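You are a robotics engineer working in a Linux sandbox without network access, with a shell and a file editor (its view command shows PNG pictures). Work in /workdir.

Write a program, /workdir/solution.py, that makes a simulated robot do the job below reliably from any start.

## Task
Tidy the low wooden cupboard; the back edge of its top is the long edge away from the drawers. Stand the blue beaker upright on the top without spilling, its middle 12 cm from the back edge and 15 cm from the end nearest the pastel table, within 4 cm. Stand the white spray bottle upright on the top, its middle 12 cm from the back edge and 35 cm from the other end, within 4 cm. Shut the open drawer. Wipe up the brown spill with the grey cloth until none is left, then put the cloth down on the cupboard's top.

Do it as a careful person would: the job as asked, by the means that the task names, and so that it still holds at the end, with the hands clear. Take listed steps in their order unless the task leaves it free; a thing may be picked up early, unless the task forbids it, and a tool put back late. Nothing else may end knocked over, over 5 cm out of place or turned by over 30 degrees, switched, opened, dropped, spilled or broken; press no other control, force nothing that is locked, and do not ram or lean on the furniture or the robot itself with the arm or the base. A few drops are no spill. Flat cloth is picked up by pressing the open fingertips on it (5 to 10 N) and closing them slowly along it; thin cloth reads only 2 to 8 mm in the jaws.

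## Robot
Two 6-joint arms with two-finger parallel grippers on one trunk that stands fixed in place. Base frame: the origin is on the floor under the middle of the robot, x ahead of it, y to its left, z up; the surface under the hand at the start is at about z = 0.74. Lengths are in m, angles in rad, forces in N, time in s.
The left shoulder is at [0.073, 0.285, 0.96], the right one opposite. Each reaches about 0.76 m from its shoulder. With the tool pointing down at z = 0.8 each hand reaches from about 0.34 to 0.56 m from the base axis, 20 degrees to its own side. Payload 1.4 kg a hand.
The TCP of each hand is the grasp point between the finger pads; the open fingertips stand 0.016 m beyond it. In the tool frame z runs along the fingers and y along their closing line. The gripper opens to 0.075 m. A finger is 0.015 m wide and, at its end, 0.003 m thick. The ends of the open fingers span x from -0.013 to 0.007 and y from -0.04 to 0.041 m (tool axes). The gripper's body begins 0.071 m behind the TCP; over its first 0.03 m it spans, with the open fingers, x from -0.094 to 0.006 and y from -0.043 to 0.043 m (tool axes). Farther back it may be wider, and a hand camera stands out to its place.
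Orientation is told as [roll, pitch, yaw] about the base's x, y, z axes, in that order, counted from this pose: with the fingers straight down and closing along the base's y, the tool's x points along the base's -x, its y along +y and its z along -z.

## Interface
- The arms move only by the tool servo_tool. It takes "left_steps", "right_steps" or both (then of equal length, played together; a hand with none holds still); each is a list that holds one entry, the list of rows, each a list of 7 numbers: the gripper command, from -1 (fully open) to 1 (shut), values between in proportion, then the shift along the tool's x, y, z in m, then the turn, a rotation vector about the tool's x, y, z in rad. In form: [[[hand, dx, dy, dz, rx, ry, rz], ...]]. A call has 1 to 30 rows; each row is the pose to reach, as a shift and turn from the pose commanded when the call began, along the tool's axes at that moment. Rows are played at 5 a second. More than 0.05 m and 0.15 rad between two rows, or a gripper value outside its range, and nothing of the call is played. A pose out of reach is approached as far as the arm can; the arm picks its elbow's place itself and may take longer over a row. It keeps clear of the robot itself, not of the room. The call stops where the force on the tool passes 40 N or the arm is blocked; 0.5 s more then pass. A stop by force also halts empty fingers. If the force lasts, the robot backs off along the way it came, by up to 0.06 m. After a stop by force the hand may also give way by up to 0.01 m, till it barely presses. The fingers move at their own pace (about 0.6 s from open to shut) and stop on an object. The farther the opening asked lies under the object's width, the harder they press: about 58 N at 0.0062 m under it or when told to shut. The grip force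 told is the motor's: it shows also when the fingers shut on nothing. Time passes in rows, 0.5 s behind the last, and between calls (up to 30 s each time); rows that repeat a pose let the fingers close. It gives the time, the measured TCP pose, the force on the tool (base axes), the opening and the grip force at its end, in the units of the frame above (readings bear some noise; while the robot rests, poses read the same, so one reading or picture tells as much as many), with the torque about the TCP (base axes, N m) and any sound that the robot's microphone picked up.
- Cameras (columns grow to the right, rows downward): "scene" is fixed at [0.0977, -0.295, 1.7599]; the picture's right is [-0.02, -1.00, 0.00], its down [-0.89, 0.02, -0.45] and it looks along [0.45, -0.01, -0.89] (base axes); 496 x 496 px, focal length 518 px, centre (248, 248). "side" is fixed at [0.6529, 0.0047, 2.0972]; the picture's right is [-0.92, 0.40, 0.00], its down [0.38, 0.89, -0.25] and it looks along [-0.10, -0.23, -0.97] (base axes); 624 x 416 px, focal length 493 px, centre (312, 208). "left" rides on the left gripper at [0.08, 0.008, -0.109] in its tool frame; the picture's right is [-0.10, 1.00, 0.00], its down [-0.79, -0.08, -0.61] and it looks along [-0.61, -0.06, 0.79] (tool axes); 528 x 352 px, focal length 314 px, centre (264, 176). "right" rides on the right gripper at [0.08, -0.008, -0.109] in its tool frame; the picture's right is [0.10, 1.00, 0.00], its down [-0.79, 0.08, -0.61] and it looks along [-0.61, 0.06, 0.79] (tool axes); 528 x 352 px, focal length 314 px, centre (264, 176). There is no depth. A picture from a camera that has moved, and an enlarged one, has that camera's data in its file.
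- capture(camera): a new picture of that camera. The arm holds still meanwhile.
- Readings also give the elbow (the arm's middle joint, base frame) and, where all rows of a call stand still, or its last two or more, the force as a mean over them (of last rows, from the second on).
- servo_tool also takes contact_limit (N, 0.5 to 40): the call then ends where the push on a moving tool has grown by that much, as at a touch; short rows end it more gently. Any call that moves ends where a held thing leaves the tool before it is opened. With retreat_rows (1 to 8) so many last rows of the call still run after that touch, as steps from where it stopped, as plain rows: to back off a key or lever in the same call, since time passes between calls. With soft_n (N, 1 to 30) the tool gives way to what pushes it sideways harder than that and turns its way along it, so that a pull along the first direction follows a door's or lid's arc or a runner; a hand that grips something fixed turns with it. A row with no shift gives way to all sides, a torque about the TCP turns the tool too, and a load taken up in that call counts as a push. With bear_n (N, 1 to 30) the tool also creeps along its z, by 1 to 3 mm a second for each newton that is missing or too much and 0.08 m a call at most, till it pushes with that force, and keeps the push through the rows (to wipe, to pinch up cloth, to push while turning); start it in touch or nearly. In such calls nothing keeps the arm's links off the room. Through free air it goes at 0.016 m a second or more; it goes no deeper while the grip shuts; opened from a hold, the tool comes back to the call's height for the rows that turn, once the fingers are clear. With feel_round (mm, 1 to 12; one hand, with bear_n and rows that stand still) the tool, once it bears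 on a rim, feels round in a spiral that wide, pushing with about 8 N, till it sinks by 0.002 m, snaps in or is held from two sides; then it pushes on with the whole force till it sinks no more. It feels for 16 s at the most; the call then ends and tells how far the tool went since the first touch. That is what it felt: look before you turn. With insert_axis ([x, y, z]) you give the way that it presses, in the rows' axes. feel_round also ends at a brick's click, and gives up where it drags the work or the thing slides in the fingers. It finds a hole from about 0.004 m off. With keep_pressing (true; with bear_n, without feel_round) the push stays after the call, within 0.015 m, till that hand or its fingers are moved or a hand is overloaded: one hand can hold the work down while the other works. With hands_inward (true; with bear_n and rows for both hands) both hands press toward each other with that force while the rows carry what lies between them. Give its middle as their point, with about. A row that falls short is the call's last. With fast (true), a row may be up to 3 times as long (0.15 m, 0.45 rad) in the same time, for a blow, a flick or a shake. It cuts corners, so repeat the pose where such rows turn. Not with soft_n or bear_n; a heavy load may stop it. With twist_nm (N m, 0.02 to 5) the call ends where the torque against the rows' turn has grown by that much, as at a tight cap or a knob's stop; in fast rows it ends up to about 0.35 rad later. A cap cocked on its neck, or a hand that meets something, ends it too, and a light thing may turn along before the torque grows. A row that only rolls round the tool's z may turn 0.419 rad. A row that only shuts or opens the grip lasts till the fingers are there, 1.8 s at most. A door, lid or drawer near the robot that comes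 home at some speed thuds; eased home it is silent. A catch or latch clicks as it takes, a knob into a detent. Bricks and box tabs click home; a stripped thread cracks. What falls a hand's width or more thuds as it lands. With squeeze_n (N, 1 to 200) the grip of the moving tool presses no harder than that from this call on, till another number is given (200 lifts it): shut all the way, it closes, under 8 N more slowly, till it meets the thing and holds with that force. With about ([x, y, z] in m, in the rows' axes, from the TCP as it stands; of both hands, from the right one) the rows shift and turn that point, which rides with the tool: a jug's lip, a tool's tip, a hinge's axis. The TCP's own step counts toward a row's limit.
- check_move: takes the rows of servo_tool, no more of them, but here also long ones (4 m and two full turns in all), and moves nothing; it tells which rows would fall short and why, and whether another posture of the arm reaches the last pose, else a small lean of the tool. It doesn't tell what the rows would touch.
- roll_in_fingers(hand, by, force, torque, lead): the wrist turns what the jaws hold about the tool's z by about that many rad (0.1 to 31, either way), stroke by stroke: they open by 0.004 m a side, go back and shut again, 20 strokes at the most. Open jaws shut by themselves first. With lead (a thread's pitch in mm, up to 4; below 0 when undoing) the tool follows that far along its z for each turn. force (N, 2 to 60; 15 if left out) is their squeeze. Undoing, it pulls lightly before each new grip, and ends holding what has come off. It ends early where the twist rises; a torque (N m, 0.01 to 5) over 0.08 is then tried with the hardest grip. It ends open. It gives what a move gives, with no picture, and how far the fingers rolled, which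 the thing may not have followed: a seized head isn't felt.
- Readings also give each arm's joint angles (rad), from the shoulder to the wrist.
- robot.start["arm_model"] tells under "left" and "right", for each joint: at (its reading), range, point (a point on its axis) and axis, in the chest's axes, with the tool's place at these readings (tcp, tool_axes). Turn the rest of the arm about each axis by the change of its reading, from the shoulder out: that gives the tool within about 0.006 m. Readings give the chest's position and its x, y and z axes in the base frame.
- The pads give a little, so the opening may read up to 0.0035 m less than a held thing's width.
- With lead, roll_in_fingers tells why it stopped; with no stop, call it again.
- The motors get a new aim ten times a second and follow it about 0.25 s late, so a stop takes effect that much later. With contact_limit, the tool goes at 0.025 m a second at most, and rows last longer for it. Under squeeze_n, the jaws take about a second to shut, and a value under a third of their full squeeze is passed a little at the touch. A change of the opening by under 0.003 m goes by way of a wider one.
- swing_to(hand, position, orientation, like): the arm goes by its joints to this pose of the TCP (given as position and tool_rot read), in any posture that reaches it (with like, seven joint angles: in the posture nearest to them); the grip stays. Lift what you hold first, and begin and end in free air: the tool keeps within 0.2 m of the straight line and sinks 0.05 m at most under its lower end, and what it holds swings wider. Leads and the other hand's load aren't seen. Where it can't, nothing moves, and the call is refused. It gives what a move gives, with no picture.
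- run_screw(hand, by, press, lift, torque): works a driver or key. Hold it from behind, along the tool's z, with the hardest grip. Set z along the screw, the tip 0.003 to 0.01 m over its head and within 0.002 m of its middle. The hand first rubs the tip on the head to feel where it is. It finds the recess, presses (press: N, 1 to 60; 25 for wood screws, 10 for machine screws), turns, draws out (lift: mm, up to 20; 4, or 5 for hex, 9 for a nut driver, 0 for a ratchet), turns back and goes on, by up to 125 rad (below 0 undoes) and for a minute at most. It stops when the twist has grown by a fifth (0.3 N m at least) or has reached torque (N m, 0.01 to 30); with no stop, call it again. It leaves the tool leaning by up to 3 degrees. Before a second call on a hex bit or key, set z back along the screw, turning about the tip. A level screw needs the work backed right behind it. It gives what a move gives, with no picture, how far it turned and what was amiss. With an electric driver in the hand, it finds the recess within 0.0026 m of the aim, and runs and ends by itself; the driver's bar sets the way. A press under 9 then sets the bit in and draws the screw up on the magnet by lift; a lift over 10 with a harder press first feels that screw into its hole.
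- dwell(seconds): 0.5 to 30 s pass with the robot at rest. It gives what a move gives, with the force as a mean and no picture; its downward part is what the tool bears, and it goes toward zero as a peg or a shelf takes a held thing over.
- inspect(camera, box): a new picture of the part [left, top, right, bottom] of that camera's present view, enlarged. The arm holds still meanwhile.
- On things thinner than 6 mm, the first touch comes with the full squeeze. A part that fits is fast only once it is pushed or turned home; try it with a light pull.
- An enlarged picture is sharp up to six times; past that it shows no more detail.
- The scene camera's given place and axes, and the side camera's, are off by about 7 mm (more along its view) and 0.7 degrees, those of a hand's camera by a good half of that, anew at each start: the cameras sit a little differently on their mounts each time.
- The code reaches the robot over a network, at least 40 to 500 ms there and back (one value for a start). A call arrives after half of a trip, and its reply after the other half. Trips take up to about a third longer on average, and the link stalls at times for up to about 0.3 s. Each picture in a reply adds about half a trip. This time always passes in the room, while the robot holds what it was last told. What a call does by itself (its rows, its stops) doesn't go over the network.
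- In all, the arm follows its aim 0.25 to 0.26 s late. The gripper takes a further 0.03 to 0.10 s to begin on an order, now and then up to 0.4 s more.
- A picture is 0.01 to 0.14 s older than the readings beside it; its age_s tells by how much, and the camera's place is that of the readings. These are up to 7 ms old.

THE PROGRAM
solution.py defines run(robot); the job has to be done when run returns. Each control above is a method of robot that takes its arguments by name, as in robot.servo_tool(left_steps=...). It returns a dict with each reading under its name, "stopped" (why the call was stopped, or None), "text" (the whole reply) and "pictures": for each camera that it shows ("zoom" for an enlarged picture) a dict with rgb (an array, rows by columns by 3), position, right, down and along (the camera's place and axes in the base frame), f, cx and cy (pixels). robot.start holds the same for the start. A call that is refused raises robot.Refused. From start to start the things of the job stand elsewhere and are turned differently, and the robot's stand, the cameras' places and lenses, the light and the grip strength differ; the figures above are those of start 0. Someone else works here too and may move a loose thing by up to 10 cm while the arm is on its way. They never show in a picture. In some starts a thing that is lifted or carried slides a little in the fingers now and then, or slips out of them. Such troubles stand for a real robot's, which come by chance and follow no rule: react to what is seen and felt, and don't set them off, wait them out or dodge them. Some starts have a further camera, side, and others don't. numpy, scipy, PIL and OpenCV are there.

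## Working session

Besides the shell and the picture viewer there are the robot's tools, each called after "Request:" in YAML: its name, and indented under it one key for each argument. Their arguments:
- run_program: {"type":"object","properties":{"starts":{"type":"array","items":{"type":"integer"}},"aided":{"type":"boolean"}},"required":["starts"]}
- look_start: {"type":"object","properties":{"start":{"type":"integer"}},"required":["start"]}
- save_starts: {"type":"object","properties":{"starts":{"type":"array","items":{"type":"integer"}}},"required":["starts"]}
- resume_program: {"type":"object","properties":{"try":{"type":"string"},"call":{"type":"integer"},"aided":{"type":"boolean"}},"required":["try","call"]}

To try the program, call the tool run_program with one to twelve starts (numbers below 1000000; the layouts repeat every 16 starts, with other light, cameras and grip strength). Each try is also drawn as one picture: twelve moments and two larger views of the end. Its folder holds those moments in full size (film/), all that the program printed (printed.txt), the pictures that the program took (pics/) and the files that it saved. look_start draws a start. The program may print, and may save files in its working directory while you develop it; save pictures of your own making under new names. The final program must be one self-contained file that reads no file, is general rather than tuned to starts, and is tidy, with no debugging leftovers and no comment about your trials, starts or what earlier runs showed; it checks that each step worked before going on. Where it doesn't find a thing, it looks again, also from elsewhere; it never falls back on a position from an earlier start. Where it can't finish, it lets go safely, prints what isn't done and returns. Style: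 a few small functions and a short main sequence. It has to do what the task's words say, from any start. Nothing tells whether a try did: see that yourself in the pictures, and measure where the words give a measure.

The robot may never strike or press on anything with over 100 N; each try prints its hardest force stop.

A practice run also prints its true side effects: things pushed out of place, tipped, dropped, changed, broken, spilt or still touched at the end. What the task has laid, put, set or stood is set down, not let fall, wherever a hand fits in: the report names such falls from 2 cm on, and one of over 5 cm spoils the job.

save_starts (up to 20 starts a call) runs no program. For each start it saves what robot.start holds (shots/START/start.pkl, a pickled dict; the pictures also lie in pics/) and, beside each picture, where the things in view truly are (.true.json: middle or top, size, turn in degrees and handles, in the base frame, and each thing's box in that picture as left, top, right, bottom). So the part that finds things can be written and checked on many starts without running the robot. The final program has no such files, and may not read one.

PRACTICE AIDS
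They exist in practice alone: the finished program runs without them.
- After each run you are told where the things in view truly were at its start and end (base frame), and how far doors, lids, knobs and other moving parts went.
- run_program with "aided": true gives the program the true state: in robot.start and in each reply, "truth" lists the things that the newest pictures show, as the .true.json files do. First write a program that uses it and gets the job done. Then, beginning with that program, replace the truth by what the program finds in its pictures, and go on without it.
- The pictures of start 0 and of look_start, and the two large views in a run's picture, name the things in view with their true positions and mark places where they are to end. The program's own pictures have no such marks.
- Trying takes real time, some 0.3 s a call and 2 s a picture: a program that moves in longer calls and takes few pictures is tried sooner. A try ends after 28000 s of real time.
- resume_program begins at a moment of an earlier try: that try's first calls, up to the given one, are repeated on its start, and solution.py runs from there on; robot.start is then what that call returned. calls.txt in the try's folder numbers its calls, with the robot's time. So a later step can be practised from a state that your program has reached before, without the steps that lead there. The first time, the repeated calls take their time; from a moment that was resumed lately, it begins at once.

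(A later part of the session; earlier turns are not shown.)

```bash
cd /workdir/dev; cat p2_arm.py
```

```text
# ---------------------------------------------------------------- moving

OPEN = 0.075
TIP = np.array([0.007, 0.0, 0.016])           # the fingers' foremost corner, in the tool's frame


class Cell:
    """The robot, its newest readings, and what is known of the room."""

    def __init__(self, robot):
        self.robot, self.reply = robot, robot.start
        self.rng = np.random.default_rng(0)
        self.top, self.things = None, {}
        self.drawer, self.pushes, self.latched = 0.0, 0, False
        self.spill = self.stains = self.cloth_place = None
        self.arms = [Arm(self, side) for side in SHOULDER]

    def picture(self, camera):
        reply = self.robot.capture(camera=camera)
        note(self, camera, reply['pictures'][camera], reply)  #DBG
        return reply['pictures'][camera]

    def boxes(self, but=None):
        return [(frame, *bounds(name)) for name, frame in self.things.items() if name != but]


class Arm:
    """One arm. Its joints are soft, so it is told to go beyond where it shall be."""

    def __init__(self, cell, side):
        self.cell, self.side, self.gap, self.parked = cell, side, OPEN, False
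        self.told, self.trim = self.posture, np.zeros(6)
        self.offset = np.zeros(3)             # from where the scene camera sees a place to where this arm reads it
        self.aim = self.told  #DBG

    def reading(self, name):
        return self.cell.reply[f'{self.side}_{name}']

    @property
    def tool(self):
        result = pose(self.reading('position'))
        result[:3, :3] = Rotation.from_euler('xyz', self.reading('tool_rot')).as_matrix() * [-1, 1, -1]
        return result

    @property
    def posture(self):
        joints, sign = self.reading('joint angles'), 1 if self.side == 'right' else -1
        return np.array([sign * joints[0], joints[1], joints[3], joints[4], sign * (np.pi / 2 - joints[5]), sign * joints[6]])

    def obstacles(self, but=None):
        cell = self.cell
        other = next(arm for arm in cell.arms if arm is not self)
        frame = pose(SHOULDER[other.side], other.posture[0])
        centres = local(frame, arm_balls(other.side, other.posture, OPEN)[0, :, :3])
        room = [(shifted(box, self.offset), *corners) for box, *corners in cell.boxes(but) + furniture(cell.top, cell.drawer)]
        return room + TRUNK + [(frame, centres.min(0) - 0.05, centres.max(0) + 0.05)]

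    def send(self, rows, gaps):
        """Command up to 30 postures in one call; False if the robot stopped on the way."""
        steps = np.linalg.inv(forward(self.side, self.told)[0]) @ forward(self.side, rows)[0]
        table = np.column_stack([np.clip(1 - 2 * np.broadcast_to(gaps, len(rows)) / OPEN, -1, 1), steps[:, :3, 3],
                                 Rotation.from_matrix(steps[:, :3, :3]).as_rotvec()])
        self.cell.reply = self.cell.robot.servo_tool(**{self.side + '_steps': [table.tolist()]})
        self.show(self.told, rows, self.aim, '')  #DBG
        self.told = self.posture if self.cell.reply['stopped'] else rows[-1]
        return not self.cell.reply['stopped']

    def play(self, postures, step=0.03, force=(0, 0, 0)):
        """Go through postures that begin with the present one; False if the robot stopped on the way."""
        self.aim = postures[-1]  #DBG
        told = postures + self.trim + give(self.side, postures, force)
        told = thinned(self.side, told + np.linspace(1, 0, len(told))[:, None] * (self.told - told[0]), step)
        return all(self.send(told[first:first + 30], self.gap) for first in range(0, len(told), 30))

    def stroke(self, start, *legs, force=np.zeros(3), gaps=None):
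        """One call of legs (pose, force to exert, rows); the aim leads the hand by what the joints yield."""
        rows = []
        for end, push, count in legs:
            way = between(start, end)
            for part in np.arange(1, count + 1) / count:
                posture = inverse(self.side, way[round(part * (len(way) - 1))])
                rows.append((posture + self.trim + give(self.side, posture, force + part * (push - force)))[0])
            start, force = end, push
        self.aim = posture[0]  #DBG
        return self.send(np.array(rows), self.gap if gaps is None else gaps)

    def move(self, *corners, step=0.02):
        if not self.play(inverse(self.side, through(self.tool, *corners)), step):
            raise Trouble(f'the {self.side} arm was stopped: {self.cell.reply["stopped"]}')

    def settle(self, target, within=0.003, step=0.02):
        """Move to a pose, and make up for how far the joints stay behind."""
        for attempt in range(4):
            if apart(self.tool, target) > within:
                self.trim += 0.8 * bool(attempt) * (inverse(self.side, target)[0] - self.posture)
                self.move(target, step=step)

    def relax(self):
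        """Stop pushing."""
        self.play(inverse(self.side, between(self.tool, self.tool)))

    def press(self, way, direction, limit):
        """Follow a way, pushing harder where held up, until the force passes the limit; True if a catch clicks first."""
        depth, force = way[:, :3, 3] @ direction, 0
        while force <= limit:
            before = self.tool[:3, 3] @ direction
            aim = way[min(np.searchsorted(depth, before + 0.012), len(way) - 1)]
            self.play(inverse(self.side, between(self.tool, aim)), 0.008, force * direction)
            if 'click' in str(self.cell.reply.get('heard')):
                return True
            if self.tool[:3, 3] @ direction - before < 0.004:
                force += 3
        return False

    def rub(self, target, force):
        """Slide to a pose, pressing down, and make up for how far friction holds the hand back."""
        for attempt in range(2):
            missing = (target - self.tool)[:3, 3] * (1, 1, 0)
            if np.linalg.norm(missing) > 0.008:
                way = between(self.tool, shifted(target, attempt * missing))
                self.play(inverse(self.side, way), 0.02, force * (0.4 * missing / np.linalg.norm(missing) - UP))

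    def grip(self, gap):
        self.gap = gap
        self.send([self.told], gap)
        return self.reading('finger_gap')

    def travel(self, goal, gap=OPEN):
        """Go to a posture, well clear of everything."""
        self.gap, self.parked = gap, False
        ends, obstacles = np.array([self.posture, goal]), self.obstacles()

        def room(postures):
            return clearance(arm_balls(self.side, postures, self.gap), obstacles)

        tight = room(ends) - 0.003

        def free(postures):
            gone = np.abs(postures[:, None] - ends).max(-1)
            return room(postures) > np.minimum((tight + 0.06 * np.maximum(gone - 0.15, 0)).min(1), 0.055)

        corners = route(*ends, free, self.cell.rng)
        self.told, self.trim = self.posture, np.zeros(6)
        if not self.play(np.concatenate([sweep(a, b, 0.005) for a, b in zip(corners, corners[1:])])):
            raise Trouble(f'the {self.side} arm was stopped: {self.cell.reply["stopped"]}')

    def show(self, before, rows, goal, tag):  #DBG
        r = self.cell.reply  #DBG
        err = (1000 * (self.tool[:3, 3] - forward(self.side, goal)[0][0, :3, 3])).round()  #DBG
        MOVES.append((self.side, before, np.array(rows), goal, self.posture, None, self.reading('force'), self.reading('moment'), r['stopped']))  #DBG
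        say('   ', self.side[0], len(rows), 't', r['time'], self.reading('position'), 'err', err, 'F', self.reading('force'), 'gap', self.reading('finger_gap'), 'q', self.posture.round(2), 'lag', (1000 * (self.posture - rows[-1])).round(), tag or '', r['stopped'] or '', [l for l in r['text'].split('\n') if not l.startswith(('left', 'right', 'chest', 'time'))] or '')  #DBG


def thinned(side, postures, step):
    """Evenly spread postures of a dense way, no farther apart than a row may be."""
    way = forward(side, postures)[0]
    shifts = np.linalg.norm(np.diff(way[:, :3, 3], axis=0), axis=1)
    turns = Rotation.from_matrix(way[1:, :3, :3] @ way[:-1, :3, :3].transpose(0, 2, 1)).magnitude()
    length = np.append(0, np.cumsum(np.maximum(shifts, 0.3 * turns) / step + 1e-9))
    marks = np.linspace(0, length[-1], int(length[-1]) + 2)[1:]
    return np.column_stack([np.interp(marks, length, joint) for joint in postures.T])


def best(value, low, high, rng, count=400, rounds=8):
    """The highest value and its parameters between low and high: sampled, then narrowed down."""
    tried = rng.uniform(low, high, (4 * count, len(low)))
    values = value(tried)
    for spread in np.geomspace(0.1, 0.004, rounds):
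        order = np.argsort(-values)[:max(count // 15, 10)]
        base, one, other = tried[rng.choice(order, (3, count))]
        fresh = np.clip(base + 0.6 * (one - other) + rng.normal(0, spread, base.shape) * np.subtract(high, low), low, high)
        tried, values = np.vstack([tried[order], fresh]), np.append(values[order], value(fresh))
    return values.max(), tried[values.argmax()]


def way_room(side, ways, gap, obstacles, fingers=True):
    """For each way (poses in a row), the least clearance along it; far below zero where it is out of reach."""
    postures = inverse(side, ways).reshape(len(ways), -1, 6)
    room = slack(postures).min(1)
    room[np.abs(np.diff(postures, axis=1)).max((1, 2), initial=0) > 1.2] = -9
    good = room > 0
    room -= 1
    if good.any():
        balls = arm_balls(side, postures[good].reshape(-1, 6), gap, fingers)
        room[good] = clearance(balls, obstacles).reshape(good.sum(), -1).min(1)
    return room


def tip_at(position, yaw, tilt, roll=0.0):
    """The tool pose that has the fingers' foremost corner at this position."""
    result = tool_pose(position, yaw, tilt, roll)
    result[..., :3, 3] -= result[..., :3, :3] @ TIP
    return result
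```

```bash
cd /workdir/dev; cat p5_steps.py
```

```text
# ---------------------------------------------------------------- standing the beaker and the bottle

def rim_pinch(frame, yaw, tilt, wall, _):
    """Tool poses that pinch the beaker's left or right wall at the rim, and how good they are."""
    depth = np.minimum(0.024, 0.05 / np.tan(tilt))
    tip = np.column_stack([np.minimum(0.031 * tilt - 0.018, 0.011), np.copysign(0.043, wall), 0.13 - depth, np.ones(len(yaw))])
    tips = (pose(frame[:3, 3], yaw) @ tip[..., None])[:, :3, 0]
    return tip_at(tips, yaw, tilt), -0.02 * (tilt - 0.45) ** 2


def shoulder_grip(frame, yaw, tilt, depth, height):
    """Level tool poses that grip the bottle under its head, and how good they are: its flat sides hold best."""
    turn = yaw - bearing(frame[:3, 0])
    long, wide = (np.interp(height, BODY[:, 0], BODY[:, k]) for k in (1, 2))
    half = np.hypot(long * np.sin(turn), wide * np.cos(turn))
    tangent = np.abs((long ** 2 - wide ** 2) * np.sin(turn) * np.cos(turn)) / half
    tools = tip_at(frame[:3, 3] + depth[:, None] * heading(yaw) + height[:, None] * UP, yaw, tilt)
    x, y, z = (place(np.linalg.inv(tools) @ frame, np.vstack([TRIGGER, HEEL])) - TIP).transpose(2, 0, 1)
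    head = np.max([half[:, None] - np.abs(y), z, (1.05 * z - x - 0.015) / 1.45], 0).min(1)
    margins = np.minimum([OPEN / 2 - half, depth - tangent, head], 0.014)
    return tools, 2 * margins.min(0) + margins.mean(0) - 0.03 * np.sin(turn) ** 2 - 0.1 * (tilt - 1.62) ** 2


# low and high bound what poses takes after the yaw; far, near and away are the hand's stand-offs (up, back).
Grasp = namedtuple('Grasp', 'poses low high height weight gaps release tapers far near away goal')
GRASPS = {'beaker': Grasp(rim_pinch, low=(0.1, -1, 0), high=(1.35, 1, 0), height=0.12, weight=4.5,
                          gaps=(0.0015, 0.027), release=OPEN, tapers=False,
                          far=(0, 0.13), near=(0.025, 0.04), away=(0.07, 0), goal=(END - 0.15, BACK - 0.12, 0)),
          'bottle': Grasp(shoulder_grip, low=(1.45, 0.006, 0.135), high=(1.8, 0.02, 0.166), height=0.16, weight=10.0,
                          gaps=(0.022, 0.062), release=0.024, tapers=True,
                          far=(0, 0.135), near=(0, 0.075), away=(0, 0.07), goal=(0.35 - END, BACK - 0.12, 0))}
Carry = namedtuple('Carry', 'value arm choice way')
LIFT = 0.025


def backed(tools, up, back):
    return shifted(tools, up * UP - back * tools[..., :3, 2])


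def detour(cell, name, shift):
    """The shift half way along a carry that keeps a thing clear of the others."""
    for bow in (0, 0.04, -0.04, 0.08, -0.08):
        half = shift / 2 + bow * cell.top[:3, 1]
        line = cell.things[name][:3, 3] + np.vstack([np.linspace(0 * half, half, 8), np.linspace(half, shift, 8)])
        if clearance(np.column_stack([line + LIFT * UP, np.full(16, 0.055)]), cell.boxes(name)) > 0:
            return half
    return shift / 2


def plan_carry(arm, name, frame, like=None):
    """The best way to look at a thing, take it, carry it to its goal and leave it."""
    cell, grasp, side, start = arm.cell, GRASPS[name], arm.side, frame[:3, 3]
    shift = place(cell.top, grasp.goal) - cell.things[name][:3, 3]
    half, obstacles = detour(cell, name, shift), arm.obstacles(name)
    first, last = bearing(start - SHOULDER[side]), bearing(start + shift - SHOULDER[side])
    axis = start - arm.offset / 2             # the thing truly stands between where scene and hand show it

    def ways(p):
        take, quality = grasp.poses(frame, first + p[:, 0], *p[:, 3:].T)
        turn, short = last + p[:, 1] - first - p[:, 0], p[:, 2:3] * heading(last)
        over, leave = (pose(axis + by - part * short, part * turn) @ shifted(take, -axis)
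                       for by, part in ((half, 0.5), (shift, 1)))
        way = [backed(take, *grasp.far), backed(take, *grasp.near), take,
               *shifted(np.array([take, over, leave]), LIFT * UP), leave, backed(leave, *grasp.away)]
        return np.stack(way, 1), quality

    def value(p):
        way, quality = ways(p)
        postures = inverse(side, way[:, 3:6])
        loaded = slack(postures + give(side, postures, (grasp.weight + 1) * UP)).reshape(len(p), -1).min(1)
        elbow = postures[:, 2].reshape(len(p), -1).min(1)
        return (np.minimum(way_room(side, way, OPEN, obstacles), 0.03) + quality - 0.3 * np.maximum(0.03 - loaded, 0)
                - 0.15 * np.maximum(0.85 - elbow, 0) ** 2 - 0.01 * (p[:, :2] ** 2).sum(1) - 20 * p[:, 2] ** 2)

    low, high = np.array([(-0.9, -0.9, 0, *grasp.low), (0.9, 0.9, 0.015, *grasp.high)])
    if like is not None:
        low, high = np.clip([like - 0.2 * (high - low), like + 0.2 * (high - low)], low, high)
    worth, choice = best(value, low, high, cell.rng, 250, 10)
    way = ways(choice[None])[0]  #DBG
    say('plan', name, side, round(worth, 4), choice, 'turn', round(np.degrees(first + choice[0] - bearing(frame[:3, 0])) % 360), 'room', way_room(side, way, OPEN, obstacles), 'elbow', inverse(side, way)[:, 2].round(2))  #DBG
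    return Carry(worth, arm, choice, ways(choice[None])[0][0])


def feasible(*plans):
    plan = max(plans, key=lambda each: each.value)
    if plan.value < -0.3:
        raise Trouble('out of reach')
    return plan


def approach(cell, name):
    """Bring the better hand close to a thing, till its camera shows it where expected; the plan from there on."""
    plan = feasible(*(plan_carry(arm, name, shifted(cell.things[name], arm.offset)) for arm in cell.arms))
    arm = plan.arm
    arm.travel(inverse(arm.side, plan.way[0])[0])
    for look in range(4):
        expected, far = shifted(cell.things[name], arm.offset), plan.way[0]
        frame = sight(arm, name, 0.025 if look else 0.055)
        if apart(frame, expected) > 0.065:
            break
        plan = feasible(plan_carry(arm, name, frame, plan.choice))
        if look and apart(frame, expected) < 0.015:
            return plan
        arm.move(far, plan.way[0])
        arm.settle(plan.way[1])
    raise Trouble(f'the {name} has been moved')


def check_hold(arm, name, least, most):
    if not least < arm.reading('finger_gap') < most:
        raise Trouble(f'the {name} is not in the fingers')


def carry(arm, name, way):
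    """Lift, carry and set down in one call. What tapers is first lifted on the spot, to let it settle in the fingers."""
    grasp = GRASPS[name]
    bear, rest = grasp.weight * UP, 0 * UP
    check_hold(arm, name, *grasp.gaps)
    if grasp.tapers:
        arm.stroke(way[0], (way[1], bear, 8), (way[0], rest, 8))
        check_hold(arm, name, *grasp.gaps)
        slide = max((arm.tool - way[0])[2, 3], 0)
        if slide > 0.05:
            raise Trouble(f'the {name} has slid through the fingers')
        way = shifted(way, slide * UP)
        arm.move(way[0])
    arm.stroke(way[0], (way[1], bear, 6), (way[2], bear, 8), (way[3], bear, 8), (way[4], rest, 8))


def stand(cell, name):
    """Carry a thing low over the top to its goal."""
    plan = approach(cell, name)
    arm, grasp = plan.arm, GRASPS[name]
    arm.settle(plan.way[1])
    arm.settle(plan.way[2], step=0.012)
    cell.picture(arm.side)  #DBG
    held = np.linalg.inv(arm.tool) @ cell.things[name]
    try:
        arm.grip(0)
        carry(arm, name, plan.way[2:])
        cell.picture(arm.side)  #DBG
    finally:
        cell.things[name] = arm.tool @ held
        arm.relax()
        arm.grip(min(arm.reading('finger_gap') + grasp.release, OPEN))
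        arm.move(backed(arm.tool, *grasp.away), step=0.012)


def stands(cell, name, within):
    frame = find(cell, name, partial(spot, name=name))
    say('OFF', name, local(cell.top, frame[:3, 3]) - GRASPS[name].goal)  #DBG
    return apart(frame, cell.top @ pose(GRASPS[name].goal)) < within


# ---------------------------------------------------------------- shutting the drawer

Push = namedtuple('Push', 'value arm way')


def plan_push(arm):
    """The best way for the shut fingers to push the drawer's front home."""
    cell, side, inward = arm.cell, arm.side, arm.cell.top[:3, 1]
    top = shifted(cell.top, arm.offset / 2 - 0.007 * cell.pushes * UP)
    gaps = cell.drawer * np.array([1, 1, 0.5, 0]) + [0.06, 0, 0, 0]

    def ways(p):
        tools = []
        for gap in gaps:
            yaw, tilt, roll = (p[:, 5:] + gap / gaps[0] * (p[:, 2:5] - p[:, 5:])).T
            tip = place(top, np.column_stack([p[:, 0], np.full(len(p), FRONT - gap), p[:, 1] - TOP]))
            tool = tool_pose(tip, bearing(inward) + yaw, tilt, roll)
            tools.append(shifted(tool, -TIP[2] * tool[:, :3, 2]))
        return np.stack(tools, 1)

    def value(p):
        way = ways(p)
        room = np.min([way_room(side, way[:, k:k + 1], 0, TRUNK + furniture(top, min(gap, cell.drawer)), fingers=False)
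                       for k, gap in enumerate(gaps)], 0)
        postures = inverse(side, way[:, 1:])
        loaded = postures + give(side, postures, 22 * inward)
        bend = np.linalg.norm(forward(side, loaded)[0][:, :3, 2] - way[:, 1:, :3, 2].reshape(-1, 3), axis=1)
        flaws = (0.1 * np.maximum(0.8 - postures[:, 2], 0) ** 2 + 0.2 * np.maximum(-slack(loaded), 0)
                 + 0.2 * np.maximum(0.1 - slack(postures), 0) + 0.1 * np.maximum(bend - 0.3, 0)
                 + 0.03 * ramp(hardness(side, postures, inward), 400, 1500))
        return (np.minimum(room, 0.03) - flaws.reshape(len(p), -1).max(1) - 0.15 * (p[:, 1] - 0.44)
                - 0.01 * ((p[:, 2:5] - p[:, 5:]) ** 2).sum(1))

    worth, choice = best(value, (-0.36, 0.42, *(-1.2, 0.3, -2.5) * 2), (0.36, 0.46, *(1.2, 1.5, 2.5) * 2), cell.rng, 400, 12)
    q = inverse(side, ways(choice[None])); say('plan push', side, round(worth, 4), choice, 'hard', hardness(side, q, inward).round(), 'elbow', q[:, 2].round(2), 'slack', slack(q).round(2), 'bend', np.linalg.norm(forward(side, q + give(side, q, 22 * inward))[0][:, :3, 2] - forward(side, q)[0][:, :3, 2], axis=1).round(2), 'room', [way_room(side, ways(choice[None])[:, k:k + 1], 0, TRUNK + furniture(top, min(gap, cell.drawer)), fingers=False).round(3)[0].item() for k, gap in enumerate(gaps)])  #DBG
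    return Push(worth, arm, ways(choice[None])[0])


def shut_drawer(cell):
    plan = feasible(*map(plan_push, cell.arms))
    arm, inward = plan.arm, cell.top[:3, 1]
    arm.travel(inverse(arm.side, plan.way[0])[0], 0)
    arm.settle(plan.way[0])
    cell.pushes += 1
    cell.latched = arm.press(through(*plan.way, shifted(plan.way[-1], 0.04 * inward)), inward, 28)
    arm.relax()
    arm.move(*[tool for tool in plan.way[:0:-1] if (arm.tool - tool)[:3, 3] @ inward > 0.01], plan.way[0])


def drawer_is_shut(cell):
    if cell.pushes:
        cell.drawer = drawer_gap(cell.picture('scene'), cell.top) or (0 if cell.latched else 0.02)
    else:
        cell.drawer = find(cell, 'open drawer', lambda _, picture: drawer_gap(picture, cell.top))
    return not cell.drawer


# ---------------------------------------------------------------- wiping

Wipe = namedtuple('Wipe', 'value arm pinch rest rub')


def see_cloth(cell, picture):
    """How far each point of FLAT lies inside the cloth, if the picture shows it."""
    depth = cloth_depth(open_view(cell, picture))
    say('cloth', depth.max(), FLAT[np.unravel_index(depth.argmax(), depth.shape)])  #DBG
    if depth.max() > 0.025:
        return depth


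def see_spill(cell, picture):
    """Which points of FLAT the spill covers, if the picture shows it."""
    count, labels, sizes, _ = cv2.connectedComponentsWithStats(np.uint8(puddle(open_view(cell, picture))))
    if count > 1:
        return labels == 1 + sizes[1:, cv2.CC_STAT_AREA].argmax()


def wood_at(cell, points):
    """How much these points of the top look like bare wood now."""
    picture = cell.picture('scene')
    return sample(picture, colours(picture)['wood'], place(cell.top, points[::4, None]))


def plan_wipe(arm, middle, radius, corners):
    """The best tool poses to pinch the cloth near its middle, to put it back, and to rub between the corners."""
    cell, side, obstacles = arm.cell, arm.side, arm.obstacles()
    spots, corners = (place(cell.top, points) + arm.offset for points in ([middle, cell.cloth_place], corners))

    def ways(p):
        holds = [tip_at(at + p[:, :1] * heading(p[:, 1]), bearing(at - SHOULDER[side]) + p[:, 2], p[:, 3]) for at in spots]
        rubs = [tip_at(corner, bearing(corners.mean(0) - SHOULDER[side]) + p[:, 4], p[:, 5]) for corner in corners]
        return np.stack(holds + rubs, 1)

    def value(p):
        way = ways(p)
        stations = np.concatenate([shifted(way[:, :2], 0.07 * UP), shifted(way, 0.02 * UP)], 1)
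        room = way_room(side, stations.reshape(-1, 1, 4, 4), OPEN, obstacles).reshape(len(p), -1).min(1)
        postures = inverse(side, way)
        flaws = (0.05 * np.maximum(0.9 - postures[:, 2], 0) ** 2
                 + 0.3 * np.maximum(0.03 - slack(postures + give(side, postures, -9 * UP)), 0))
        return (np.minimum(room, 0.015) - flaws.reshape(len(p), -1).max(1)
                - 0.01 * ((p[:, 2:] - (0, 0.15, 0, 0.15)) ** 2).sum(1) - p[:, 0] ** 2)

    worth, choice = best(value, (0, -4, -1, 0, -1, 0), (max(radius - 0.055, 0), 4, 1, 1.1, 1, 1), cell.rng, 250)
    say('plan wipe', side, round(worth, 4), choice)  #DBG
    return Wipe(worth, arm, *ways(choice[None])[0, :3])


def touch_down(arm, tool, force):
    """Go down onto the top near this pose and press on it; the pose reached."""
    arm.settle(shifted(tool, 0.035 * UP), 0.006)
    arm.press(between(shifted(tool, 0.035 * UP), shifted(tool, -0.05 * UP)), -UP, force)
    return shifted(tool, (arm.tool - tool)[2, 3] * UP)


def pinch_cloth(arm, tool):
    """Press the open fingertips on the cloth and close them slowly along it; the pose in which they did."""
    tool = touch_down(arm, tool, 3)
    arm.stroke(tool, (tool, -8 * UP, 4), (tool, -8 * UP, 22), (tool, 0 * UP, 3), force=-4 * UP,
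               gaps=np.interp(np.arange(29), (6, 22), (OPEN, 0)))
    arm.grip(0)
    return tool


def raster(corners):
    """Points that zigzag over the rectangle of these corners, first one way and then the other."""
    points = []
    for first, second, third, fourth in (corners, corners[[2, 1, 0, 3]]):
        lanes = int(np.linalg.norm(fourth - first) / 0.03) + 2
        for lane, ends in enumerate(zip(np.linspace(first, fourth, lanes), np.linspace(second, third, lanes))):
            points += ends[::-1] if lane % 2 else ends
    return np.array(points)


def reach_cloth(cell, corners):
    """Bring the better hand over the cloth; the plan from there on."""
    depth = find(cell, 'cloth', see_cloth)
    middle = FLAT[depth > 0.9 * depth.max()].mean(0)
    if cell.cloth_place is None:
        away = middle - corners.mean(0)
        cell.cloth_place = np.clip(corners.mean(0) + away * max(0.26 / np.linalg.norm(away), 1),
                                   (0.15 - END, FRONT + 0.14, 0), (END - 0.15, BACK - 0.14, 0))
    plan = feasible(*(plan_wipe(arm, middle, depth.max(), corners) for arm in cell.arms))
    before = wood_at(cell, FLAT[depth > 0.02])
    plan.arm.travel(inverse(plan.arm.side, shifted(plan.pinch, 0.07 * UP))[0])
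    bared = wood_at(cell, FLAT[depth > 0.02]) - before > 0.7
    say('bare', bared.mean())  #DBG
    if bared.mean() > 0.1:
        raise Trouble('the cloth has been moved')
    return plan


def wipe(cell):
    """Rub the cloth over all that is left of the spill, and put it back."""
    middle, half = (cell.stains.min(0) + cell.stains.max(0)) / 2, np.maximum(np.ptp(cell.stains, axis=0) / 2 + 0.015, 0.03)
    corners = middle + half * np.array([(-1, -1, 0), (1, -1, 0), (1, 1, 0), (-1, 1, 0)])
    plan = reach_cloth(cell, corners)
    arm, high = plan.arm, 0.05 * UP
    try:
        level = (pinch_cloth(arm, plan.pinch) - plan.pinch)[2, 3] * UP
        check_hold(arm, 'cloth', 0.0015, OPEN)
        arm.move(shifted(arm.tool, high), shifted(plan.rub, level + high))
        rub = touch_down(arm, shifted(plan.rub, level), 0)
        for point in raster(corners)[1:]:
            check_hold(arm, 'cloth', 0.0015, OPEN)
            arm.rub(shifted(rub, cell.top[:3, :3] @ (point - corners[0])), 5)
        arm.move(shifted(arm.tool, high), shifted(plan.rest, level + high))
        arm.settle(shifted(plan.rest, level + 0.012 * UP), 0.006, 0.01)
    finally:
        arm.relax()
        arm.grip(OPEN)
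        arm.move(shifted(arm.tool, 0.07 * UP))


def is_clean(cell):
    """Whether bare wood shows where the spill was, and the cloth lies on the top."""
    if cell.spill is None:
        cell.spill = find(cell, 'spill', see_spill)
        cell.stains = FLAT[cell.spill]
        return False
    view = flat_view(close_up(cell, place(cell.top, FLAT[grown(cell.spill, 0.09)])), cell.top, cell.boxes())
    cell.stains = FLAT[stains(view) & grown(cell.spill, 0.03) | (cloth_depth(view) > 0) & cell.spill]
    say('stains', len(cell.stains), cell.stains.mean(0) if len(cell.stains) else '')  #DBG
    return not len(cell.stains) and find(cell, 'cloth', see_cloth).any()


# ---------------------------------------------------------------- the job

def placing(name, within):
    return f'stand the {name} at its place', partial(stands, name=name, within=within), partial(stand, name=name)


# A step is (title, check, action); at the end the standing things are checked once more.
STEPS = (placing('beaker', 0.027), placing('bottle', 0.027),
         ('shut the drawer', drawer_is_shut, shut_drawer),
         ('wipe up the spill and put the cloth down', is_clean, wipe),
         placing('beaker', 0.035), placing('bottle', 0.035))


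def achieve(cell, check, action=None, tries=6):
    """Act until a look with both arms out of the way shows the step done."""
    for left in range(tries, -1, -1):
        try:
            park(cell)
            if check(cell):
                return True
            if left:
                spot_all(cell, cell.picture('scene'))
                action(cell)
        except (Trouble, cell.robot.Refused) as trouble:
            print('Trouble:', trouble)
            say('TROUBLE', trouble)  #DBG
        finally:  #DBG
            dump()  #DBG
    return False


def run(robot):
    cell = Cell(robot)
    survey(cell, robot.start['pictures']['scene'])
    if not achieve(cell, sees_cupboard, tries=0):
        print('Not done: the whole job')
        return
    done = {}
    for title, check, action in STEPS:
        say('STEP', title)  #DBG
        done[title] = achieve(cell, check, action)
    for title in done:
        print('Done:' if done[title] else 'Not done:', title)
```

```bash
cd /workdir/dev; cat p1_model.py; cat build.sh; cat x_lane.py; ls /workdir /workdir/dev
```

```text
"""Tidy the low cupboard: stand the beaker and the spray bottle at their places, shut the drawer, wipe up the spill.

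Things are found by fitting their shapes to the pictures. Moves are planned with a model of the soft arms.
Each step is repeated until a fresh picture shows it done; see STEPS and run at the end.
"""
from collections import namedtuple
from functools import partial
from itertools import product

import cv2
import numpy as np
from scipy.spatial.transform import Rotation

UP = np.array([0.0, 0.0, 1.0])
TOP = 0.74                                    # height of the cupboard's top
END, BACK, FRONT = 0.45, 0.235, -0.235        # its edges in its own frame: x to the right, y to the back
DRAWER_HIGH = 0.48                            # height of the drawer's upper edge


class Trouble(Exception):
    """A step did not work out."""


# ---------------------------------------------------------------- poses (4 x 4, base frame)

def pose(position, yaw=0.0):
    return tool_pose(position, yaw, np.pi)


def tool_pose(position, yaw, tilt, roll=0.0):
    """The fingers lean out from straight down by tilt, toward the heading yaw."""
    angles = np.stack(np.broadcast_arrays(yaw, np.pi - tilt, roll), -1)
    result = np.tile(np.eye(4), angles.shape[:-1] + (1, 1))
    result[..., :3, :3] = Rotation.from_euler('ZYZ', angles).as_matrix()
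    result[..., :3, 3] = position
    return result


def place(frame, points):
    origin = frame[:3, 3] if frame.ndim == 2 else frame[:, None, :3, 3]
    return np.asarray(points, float) @ frame[..., :3, :3].swapaxes(-1, -2) + origin


def local(frame, points):
    return (np.asarray(points, float) - frame[:3, 3]) @ frame[:3, :3]


def shifted(frame, shift):
    result = frame.copy()
    result[..., :3, 3] += shift
    return result


def turned(frame, pivot, spins):
    """A frame turned about a point by each of the rotation vectors."""
    result = pose(pivot, np.zeros(len(spins)))
    result[:, :3, :3] = Rotation.from_rotvec(spins).as_matrix()
    return result @ shifted(frame, -pivot)


def apart(one, other):
    return np.linalg.norm(one[:3, 3] - other[:3, 3])


def heading(angle):
    return np.stack([np.cos(angle), np.sin(angle), 0 * angle], -1)


def bearing(vector):
    return np.arctan2(vector[1], vector[0])


def between(start, end):
    """Closely spaced poses on the straight way from start to end."""
    shift = end[:3, 3] - start[:3, 3]
    spin = Rotation.from_matrix(end[:3, :3] @ start[:3, :3].T).as_rotvec()
    count = int(max(np.linalg.norm(shift) / 0.004, np.linalg.norm(spin) / 0.015)) + 2
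    parts = np.linspace(0, 1, count)[:, None]
    way = np.tile(start, (count, 1, 1))
    way[:, :3, :3] = Rotation.from_rotvec(parts * spin).as_matrix() @ start[:3, :3]
    way[:, :3, 3] += parts * shift
    return way


def through(*corners):
    return np.concatenate([between(a, b) for a, b in zip(corners, corners[1:])])


# ---------------------------------------------------------------- the arm's model
# A posture is (yaw, shoulder, elbow, wrist pitch, wrist bend, roll), alike for both arms.

SHOULDER = {'left': np.array([0.06, 0.3, 0.96]), 'right': np.array([0.06, -0.3, 0.96])}
HUB, UPPER, FORE, KINK, WRIST, HAND, CRANK = 0.02, 0.264, 0.2522, 0.2402, 0.074, 0.1663, 0.044
LOWEST = np.array([-2.5, -1.45, KINK + 0.2, -1.48, -1.45, -1.98])
HIGHEST = np.array([2.5, 2.0, 2.95, 1.48, 1.45, 1.98])
STIFFNESS = np.array([80.0, 80.0, 80.0, 10.0, 10.0, 10.0])    # N m per rad
BODY_BALLS = np.array([[-0.044, 0, -0.125, 0.034], [-0.085, 0, -0.09, 0.022], [0.085, 0, -0.117, 0.02],
                       [0.05, 0, -0.118, 0.012], [0.015, 0, -0.118, 0.012]]
                      + [[x, y, -0.075, 0.017] for x in (-0.008, -0.044, -0.08) for y in (-0.03, 0, 0.03)])
FINGER_BALLS = np.array([[0, 0.002, 0.01, 0.007], [-0.002, 0.004, -0.008, 0.009], [-0.016, 0.004, -0.008, 0.009],
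                         [-0.004, 0.009, -0.03, 0.012], [-0.036, 0.009, -0.03, 0.012], [-0.007, 0.014, -0.053, 0.015],
                         [-0.044, 0.014, -0.053, 0.015], [-0.08, 0.008, -0.055, 0.013]])


def forward(side, postures):
    """The tool poses of postures, and balls (x, y, z, radius) that cover the arm's links."""
    yaw, shoulder, elbow, pitch, bend, roll = np.atleast_2d(postures).T[..., None]
    out, across = heading(yaw[:, 0]), heading(yaw[:, 0] + np.pi / 2)

    def link(angle):
        return np.sin(angle) * out + np.cos(angle) * UP

    root = SHOULDER[side] + HUB * out
    knee = root + UPPER * link(shoulder)
    wrist = knee + FORE * link(shoulder + elbow - KINK)
    along, under = link(shoulder + elbow + pitch), link(shoulder + elbow + pitch + np.pi / 2)
    centre = wrist + WRIST * along
    z = np.cos(bend) * along + np.sin(bend) * across
    x = np.cos(roll) * under + np.sin(roll) * np.cross(z, under)
    tools = np.tile(np.eye(4), (len(z), 1, 1))
    tools[:, :3] = np.stack([x, np.cross(z, x), z, centre + HAND * z + CRANK * x], -1)
    bracket = knee + 0.06 * link(shoulder + elbow - np.pi / 2)
    balls = [(root + t * (knee - root), 0.035) for t in (0.5, 0.75)] + [(knee, 0.05)]
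    balls += [(bracket + t * (wrist - bracket), 0.042) for t in np.linspace(0, 1, 6)]
    balls += [(centre, 0.04), (centre - 0.055 * under, 0.04)]
    return tools, np.stack([np.column_stack([c, np.full(len(c), r)]) for c, r in balls], 1)


def inverse(side, tools):
    """The postures for tool poses; for those out of reach, the elbow is stretched."""
    x, _, z, position = np.reshape(tools, (-1, 4, 4))[:, :3].transpose(2, 0, 1)
    centre = position - HAND * z - CRANK * x - SHOULDER[side]
    yaw = bearing(centre.T)
    out, across = heading(yaw), heading(yaw + np.pi / 2)
    lean = (np.arctan2((z * out).sum(1), z[:, 2]) + 1) % (2 * np.pi) - 1
    far, high = (centre * out).sum(1) - HUB - WRIST * np.sin(lean), centre[:, 2] - WRIST * np.cos(lean)
    cosine = (far ** 2 + high ** 2 - UPPER ** 2 - FORE ** 2) / (2 * UPPER * FORE)
    fold = np.arccos(np.clip(cosine, -1, 1))
    shoulder = np.arctan2(far, high) - np.arctan2(FORE * np.sin(fold), UPPER + FORE * cosine)
    under = np.cos(lean)[:, None] * out - np.sin(lean)[:, None] * UP
    roll = np.arctan2((x * np.cross(z, under)).sum(1), (x * under).sum(1))
    bend = np.arcsin(np.clip((z * across).sum(1), -1, 1))
    return np.column_stack([yaw, shoulder, fold + KINK, lean - shoulder - fold - KINK, bend, roll])


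def slack(postures):
    """How far the nearest joint is from its limit."""
    return np.minimum(postures - LOWEST, HIGHEST - postures).min(-1)


def jacobian(side, postures):
    tips = np.stack([forward(side, postures + 1e-4 * joint)[0][:, :3, 3] for joint in np.eye(7, 6)], -1)
    return (tips[..., :-1] - tips[..., -1:]) / 1e-4


def give(side, postures, force):
    """How far the soft joints yield to a force on the tool."""
    return np.asarray(force, float) @ jacobian(side, postures) / STIFFNESS


def hardness(side, postures, direction):
    """The force per metre with which the tool resists a shift in this direction."""
    levers = jacobian(side, postures)
    return np.linalg.norm(np.linalg.inv(levers / STIFFNESS @ levers.swapaxes(1, 2) + 1e-7 * np.eye(3)) @ direction, axis=1)


def arm_balls(side, postures, gap, fingers=True):
    """Balls that cover the arm and its hand, for each posture."""
    tools, links = forward(side, postures)
    finger = FINGER_BALLS[FINGER_BALLS[:, 2] < (1 if fingers else -0.05)] + [0, gap / 2, 0, 0]
    hand = np.tile(np.vstack([BODY_BALLS, finger, finger * [1, -1, 1, 1]]), (len(tools), 1, 1))
    hand[..., :3] = hand[..., :3] @ tools[:, :3, :3].transpose(0, 2, 1) + tools[:, None, :3, 3]
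    return np.concatenate([links, hand], 1)


# ---------------------------------------------------------------- keeping clear
# An obstacle is (frame, lowest corner, highest corner).

TRUNK = [(np.eye(4), (-0.08, -0.425, 0.805), (0.17, 0.425, 0.855)),
         (np.eye(4), (-0.09, -0.09, 0.0), (0.09, 0.09, 0.81)),
         (np.eye(4), (-0.075, -0.04, 0.85), (0.005, 0.04, 1.6))]


def furniture(top, drawer):
    """The cupboard with its handles and drawer, and the bounds of the free room around it."""
    high = DRAWER_HIGH - TOP
    return [(top, (-END, FRONT, -TOP), (END, BACK, 0)),
            (top, (-0.055, FRONT - 0.048, -0.22), (0.055, FRONT, -0.04)),
            (top, (-END, FRONT - drawer, -TOP), (END, FRONT, high)),
            (top, (-0.095, FRONT - drawer - 0.048, -0.37), (0.095, FRONT, -0.35)),
            (top, (-2, -2, -TOP), (-END - 0.2, 2, 2)),
            (top, (-2, BACK + 0.2, -TOP), (2, 2, 2)),
            (top, (END + 0.15, -2, -TOP), (2, 2, 0.2))]


def clearance(balls, obstacles):
    """For each posture's balls, the least distance to any obstacle."""
    least = np.full(balls.shape[:-1], np.inf)
    for frame, low, high in obstacles:
        points = local(frame, balls[..., :3])
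        outside = np.maximum(low - points, points - high)
        least = np.minimum(least, np.linalg.norm(np.maximum(outside, 0), axis=-1) + np.minimum(outside.max(-1), 0))
    return (least - balls[..., 3]).min(-1)


def sweep(start, end, step=0.05):
    return np.linspace(start, end, int(np.abs(end - start).max() / step) + 2)


def route(start, end, free, rng):
    """Corner postures of a free way from start to end: two trees grow toward each other."""
    trees = ([[start]], [[end]])
    target = end
    for turn in range(1500):
        tips = []
        for tree in trees if turn % 2 else trees[::-1]:
            branch = min(tree, key=lambda b: np.abs(b[-1] - target).sum())
            line = sweep(branch[-1], target)
            target = line[max(np.argmin(np.append(free(line), False)) - 1, 0)]
            tips.append(branch + [target])
            tree.append(tips[-1])
        if np.allclose(tips[0][-1], tips[1][-1]):
            first, second = tips if turn % 2 else tips[::-1]
            return shortened(first + second[::-1], free)
        target = np.clip(rng.uniform(-0.3, 1.3) * (end - start) + start + rng.normal(0, 0.7, 6), LOWEST + 0.1, HIGHEST - 0.1)
    raise Trouble('no free way for the arm')


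def shortened(corners, free):
    line = np.concatenate([sweep(a, b, 0.2) for a, b in zip(corners, corners[1:])])
    kept = [0]
    while kept[-1] < len(line) - 1:
        ends = range(len(line) - 1, kept[-1] + 1, -1)
        kept.append(next((k for k in ends if free(sweep(line[kept[-1]], line[k])).all()), kept[-1] + 1))
    return line[kept]
cd /workdir/dev
cat p1_model.py p2_arm.py p3_see.py p4_look.py p5_steps.py > full.py
if [ "$1" = final ]; then grep -v '#DBG' full.py | cat -s > /dev/null; python - <<'PY'
import re
s=''.join(l for l in open('full.py') if '#DBG' not in l)
s=re.sub(r'\n{4,}','\n\n\n',s)
open('../solution.py','w').write(s)
PY
else cat full.py dbg.py $1 > ../solution.py; fi

def run(robot):
    cell = Cell(robot)
    survey(cell, robot.start['pictures']['scene'])
    achieve(cell, sees_cupboard, tries=0)
    is_clean(cell)
    (left, front, _), (right, back, _) = cell.stains.min(0) - 0.02, cell.stains.max(0) + 0.02
    corners = np.array([(left, front, 0), (right, front, 0), (right, back, 0), (left, back, 0)])
    plan = reach_cloth(cell, corners)
    arm, high = plan.arm, 0.05 * UP
    level = (pinch_cloth(arm, plan.pinch) - plan.pinch)[2, 3] * UP
    R = cell.top[:3, :3]
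    mid = (back - front) / 2
    def zoom(): close_up(cell, place(cell.top, FLAT[grown(cell.spill, 0.12)]))
    zoom()
    for a, b in [((0, mid, 0), (0.02, mid, 0)), ((0, mid, 0), (0.05, mid, 0)), ((0, mid, 0), (right - left, mid, 0))]:
        s = shifted(plan.rub, level + R @ a)
        arm.move(shifted(arm.tool, high), shifted(s, high))
        rub = touch_down(arm, s, 0)
        arm.rub(shifted(rub, R @ np.subtract(b, a)), 5)
        arm.move(shifted(arm.tool, high), shifted(plan.rest, level + high))
        zoom(); dump()
    arm.settle(shifted(plan.rest, level + 0.012 * UP), 0.006, 0.01)
    arm.grip(OPEN); arm.move(shifted(arm.tool, 0.07 * UP)); park(cell); zoom(); dump()
/workdir:
__pycache__
dev
pics
runs
shots
solution.py
start0

/workdir/dev:
a.txt
aid.py
b.txt
build.sh
cat.py
coll.py
core0.py
dbg.py
dr.py
ed.py
exp1.py
exp10.py
exp11.py
exp12.py
exp2.py
exp3.py
exp4.py
exp5.py
exp6.py
exp7.py
exp8.py
exp9.py
fake.py
feas.py
full.py
k1.py
k2.py
k3.py
keep.pkl
keep2.pkl
log.pkl
m1.png
m2.png
m3.png
mk16.py
mk_z.py
mont.py
old2_p1.py
old2_p2.py
old2_p3.py
old2_p4.py
old3_p4.py
old3_p5.py
old_p1.py
old_p2.py
p1_model.py
p2_arm.py
p3_see.py
p4_look.py
p5_steps.py
pnp.py
rep.py
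sh.py
showlog.py
sights.pkl
t_al.py
t_all.py
t_b.py
t_bg.py
t_c.py
t_dr.py
t_flat.py
t_fp.py
t_g.py
t_hand.py
t_m.py
t_park.py
t_plan.py
t_rect.py
t_s.py
t_shape.py
t_sp.py
t_spg.py
t_top.py
t_w.py
t_whole.py
t_z.py
t_z2.py
t_z3.py
t_z4.py
truth.py
util.py
v.png
v2.png
views.pkl
vis.py
x_lane.py
x_test.py
x_views.py
zooms.pkl
zs.py
```

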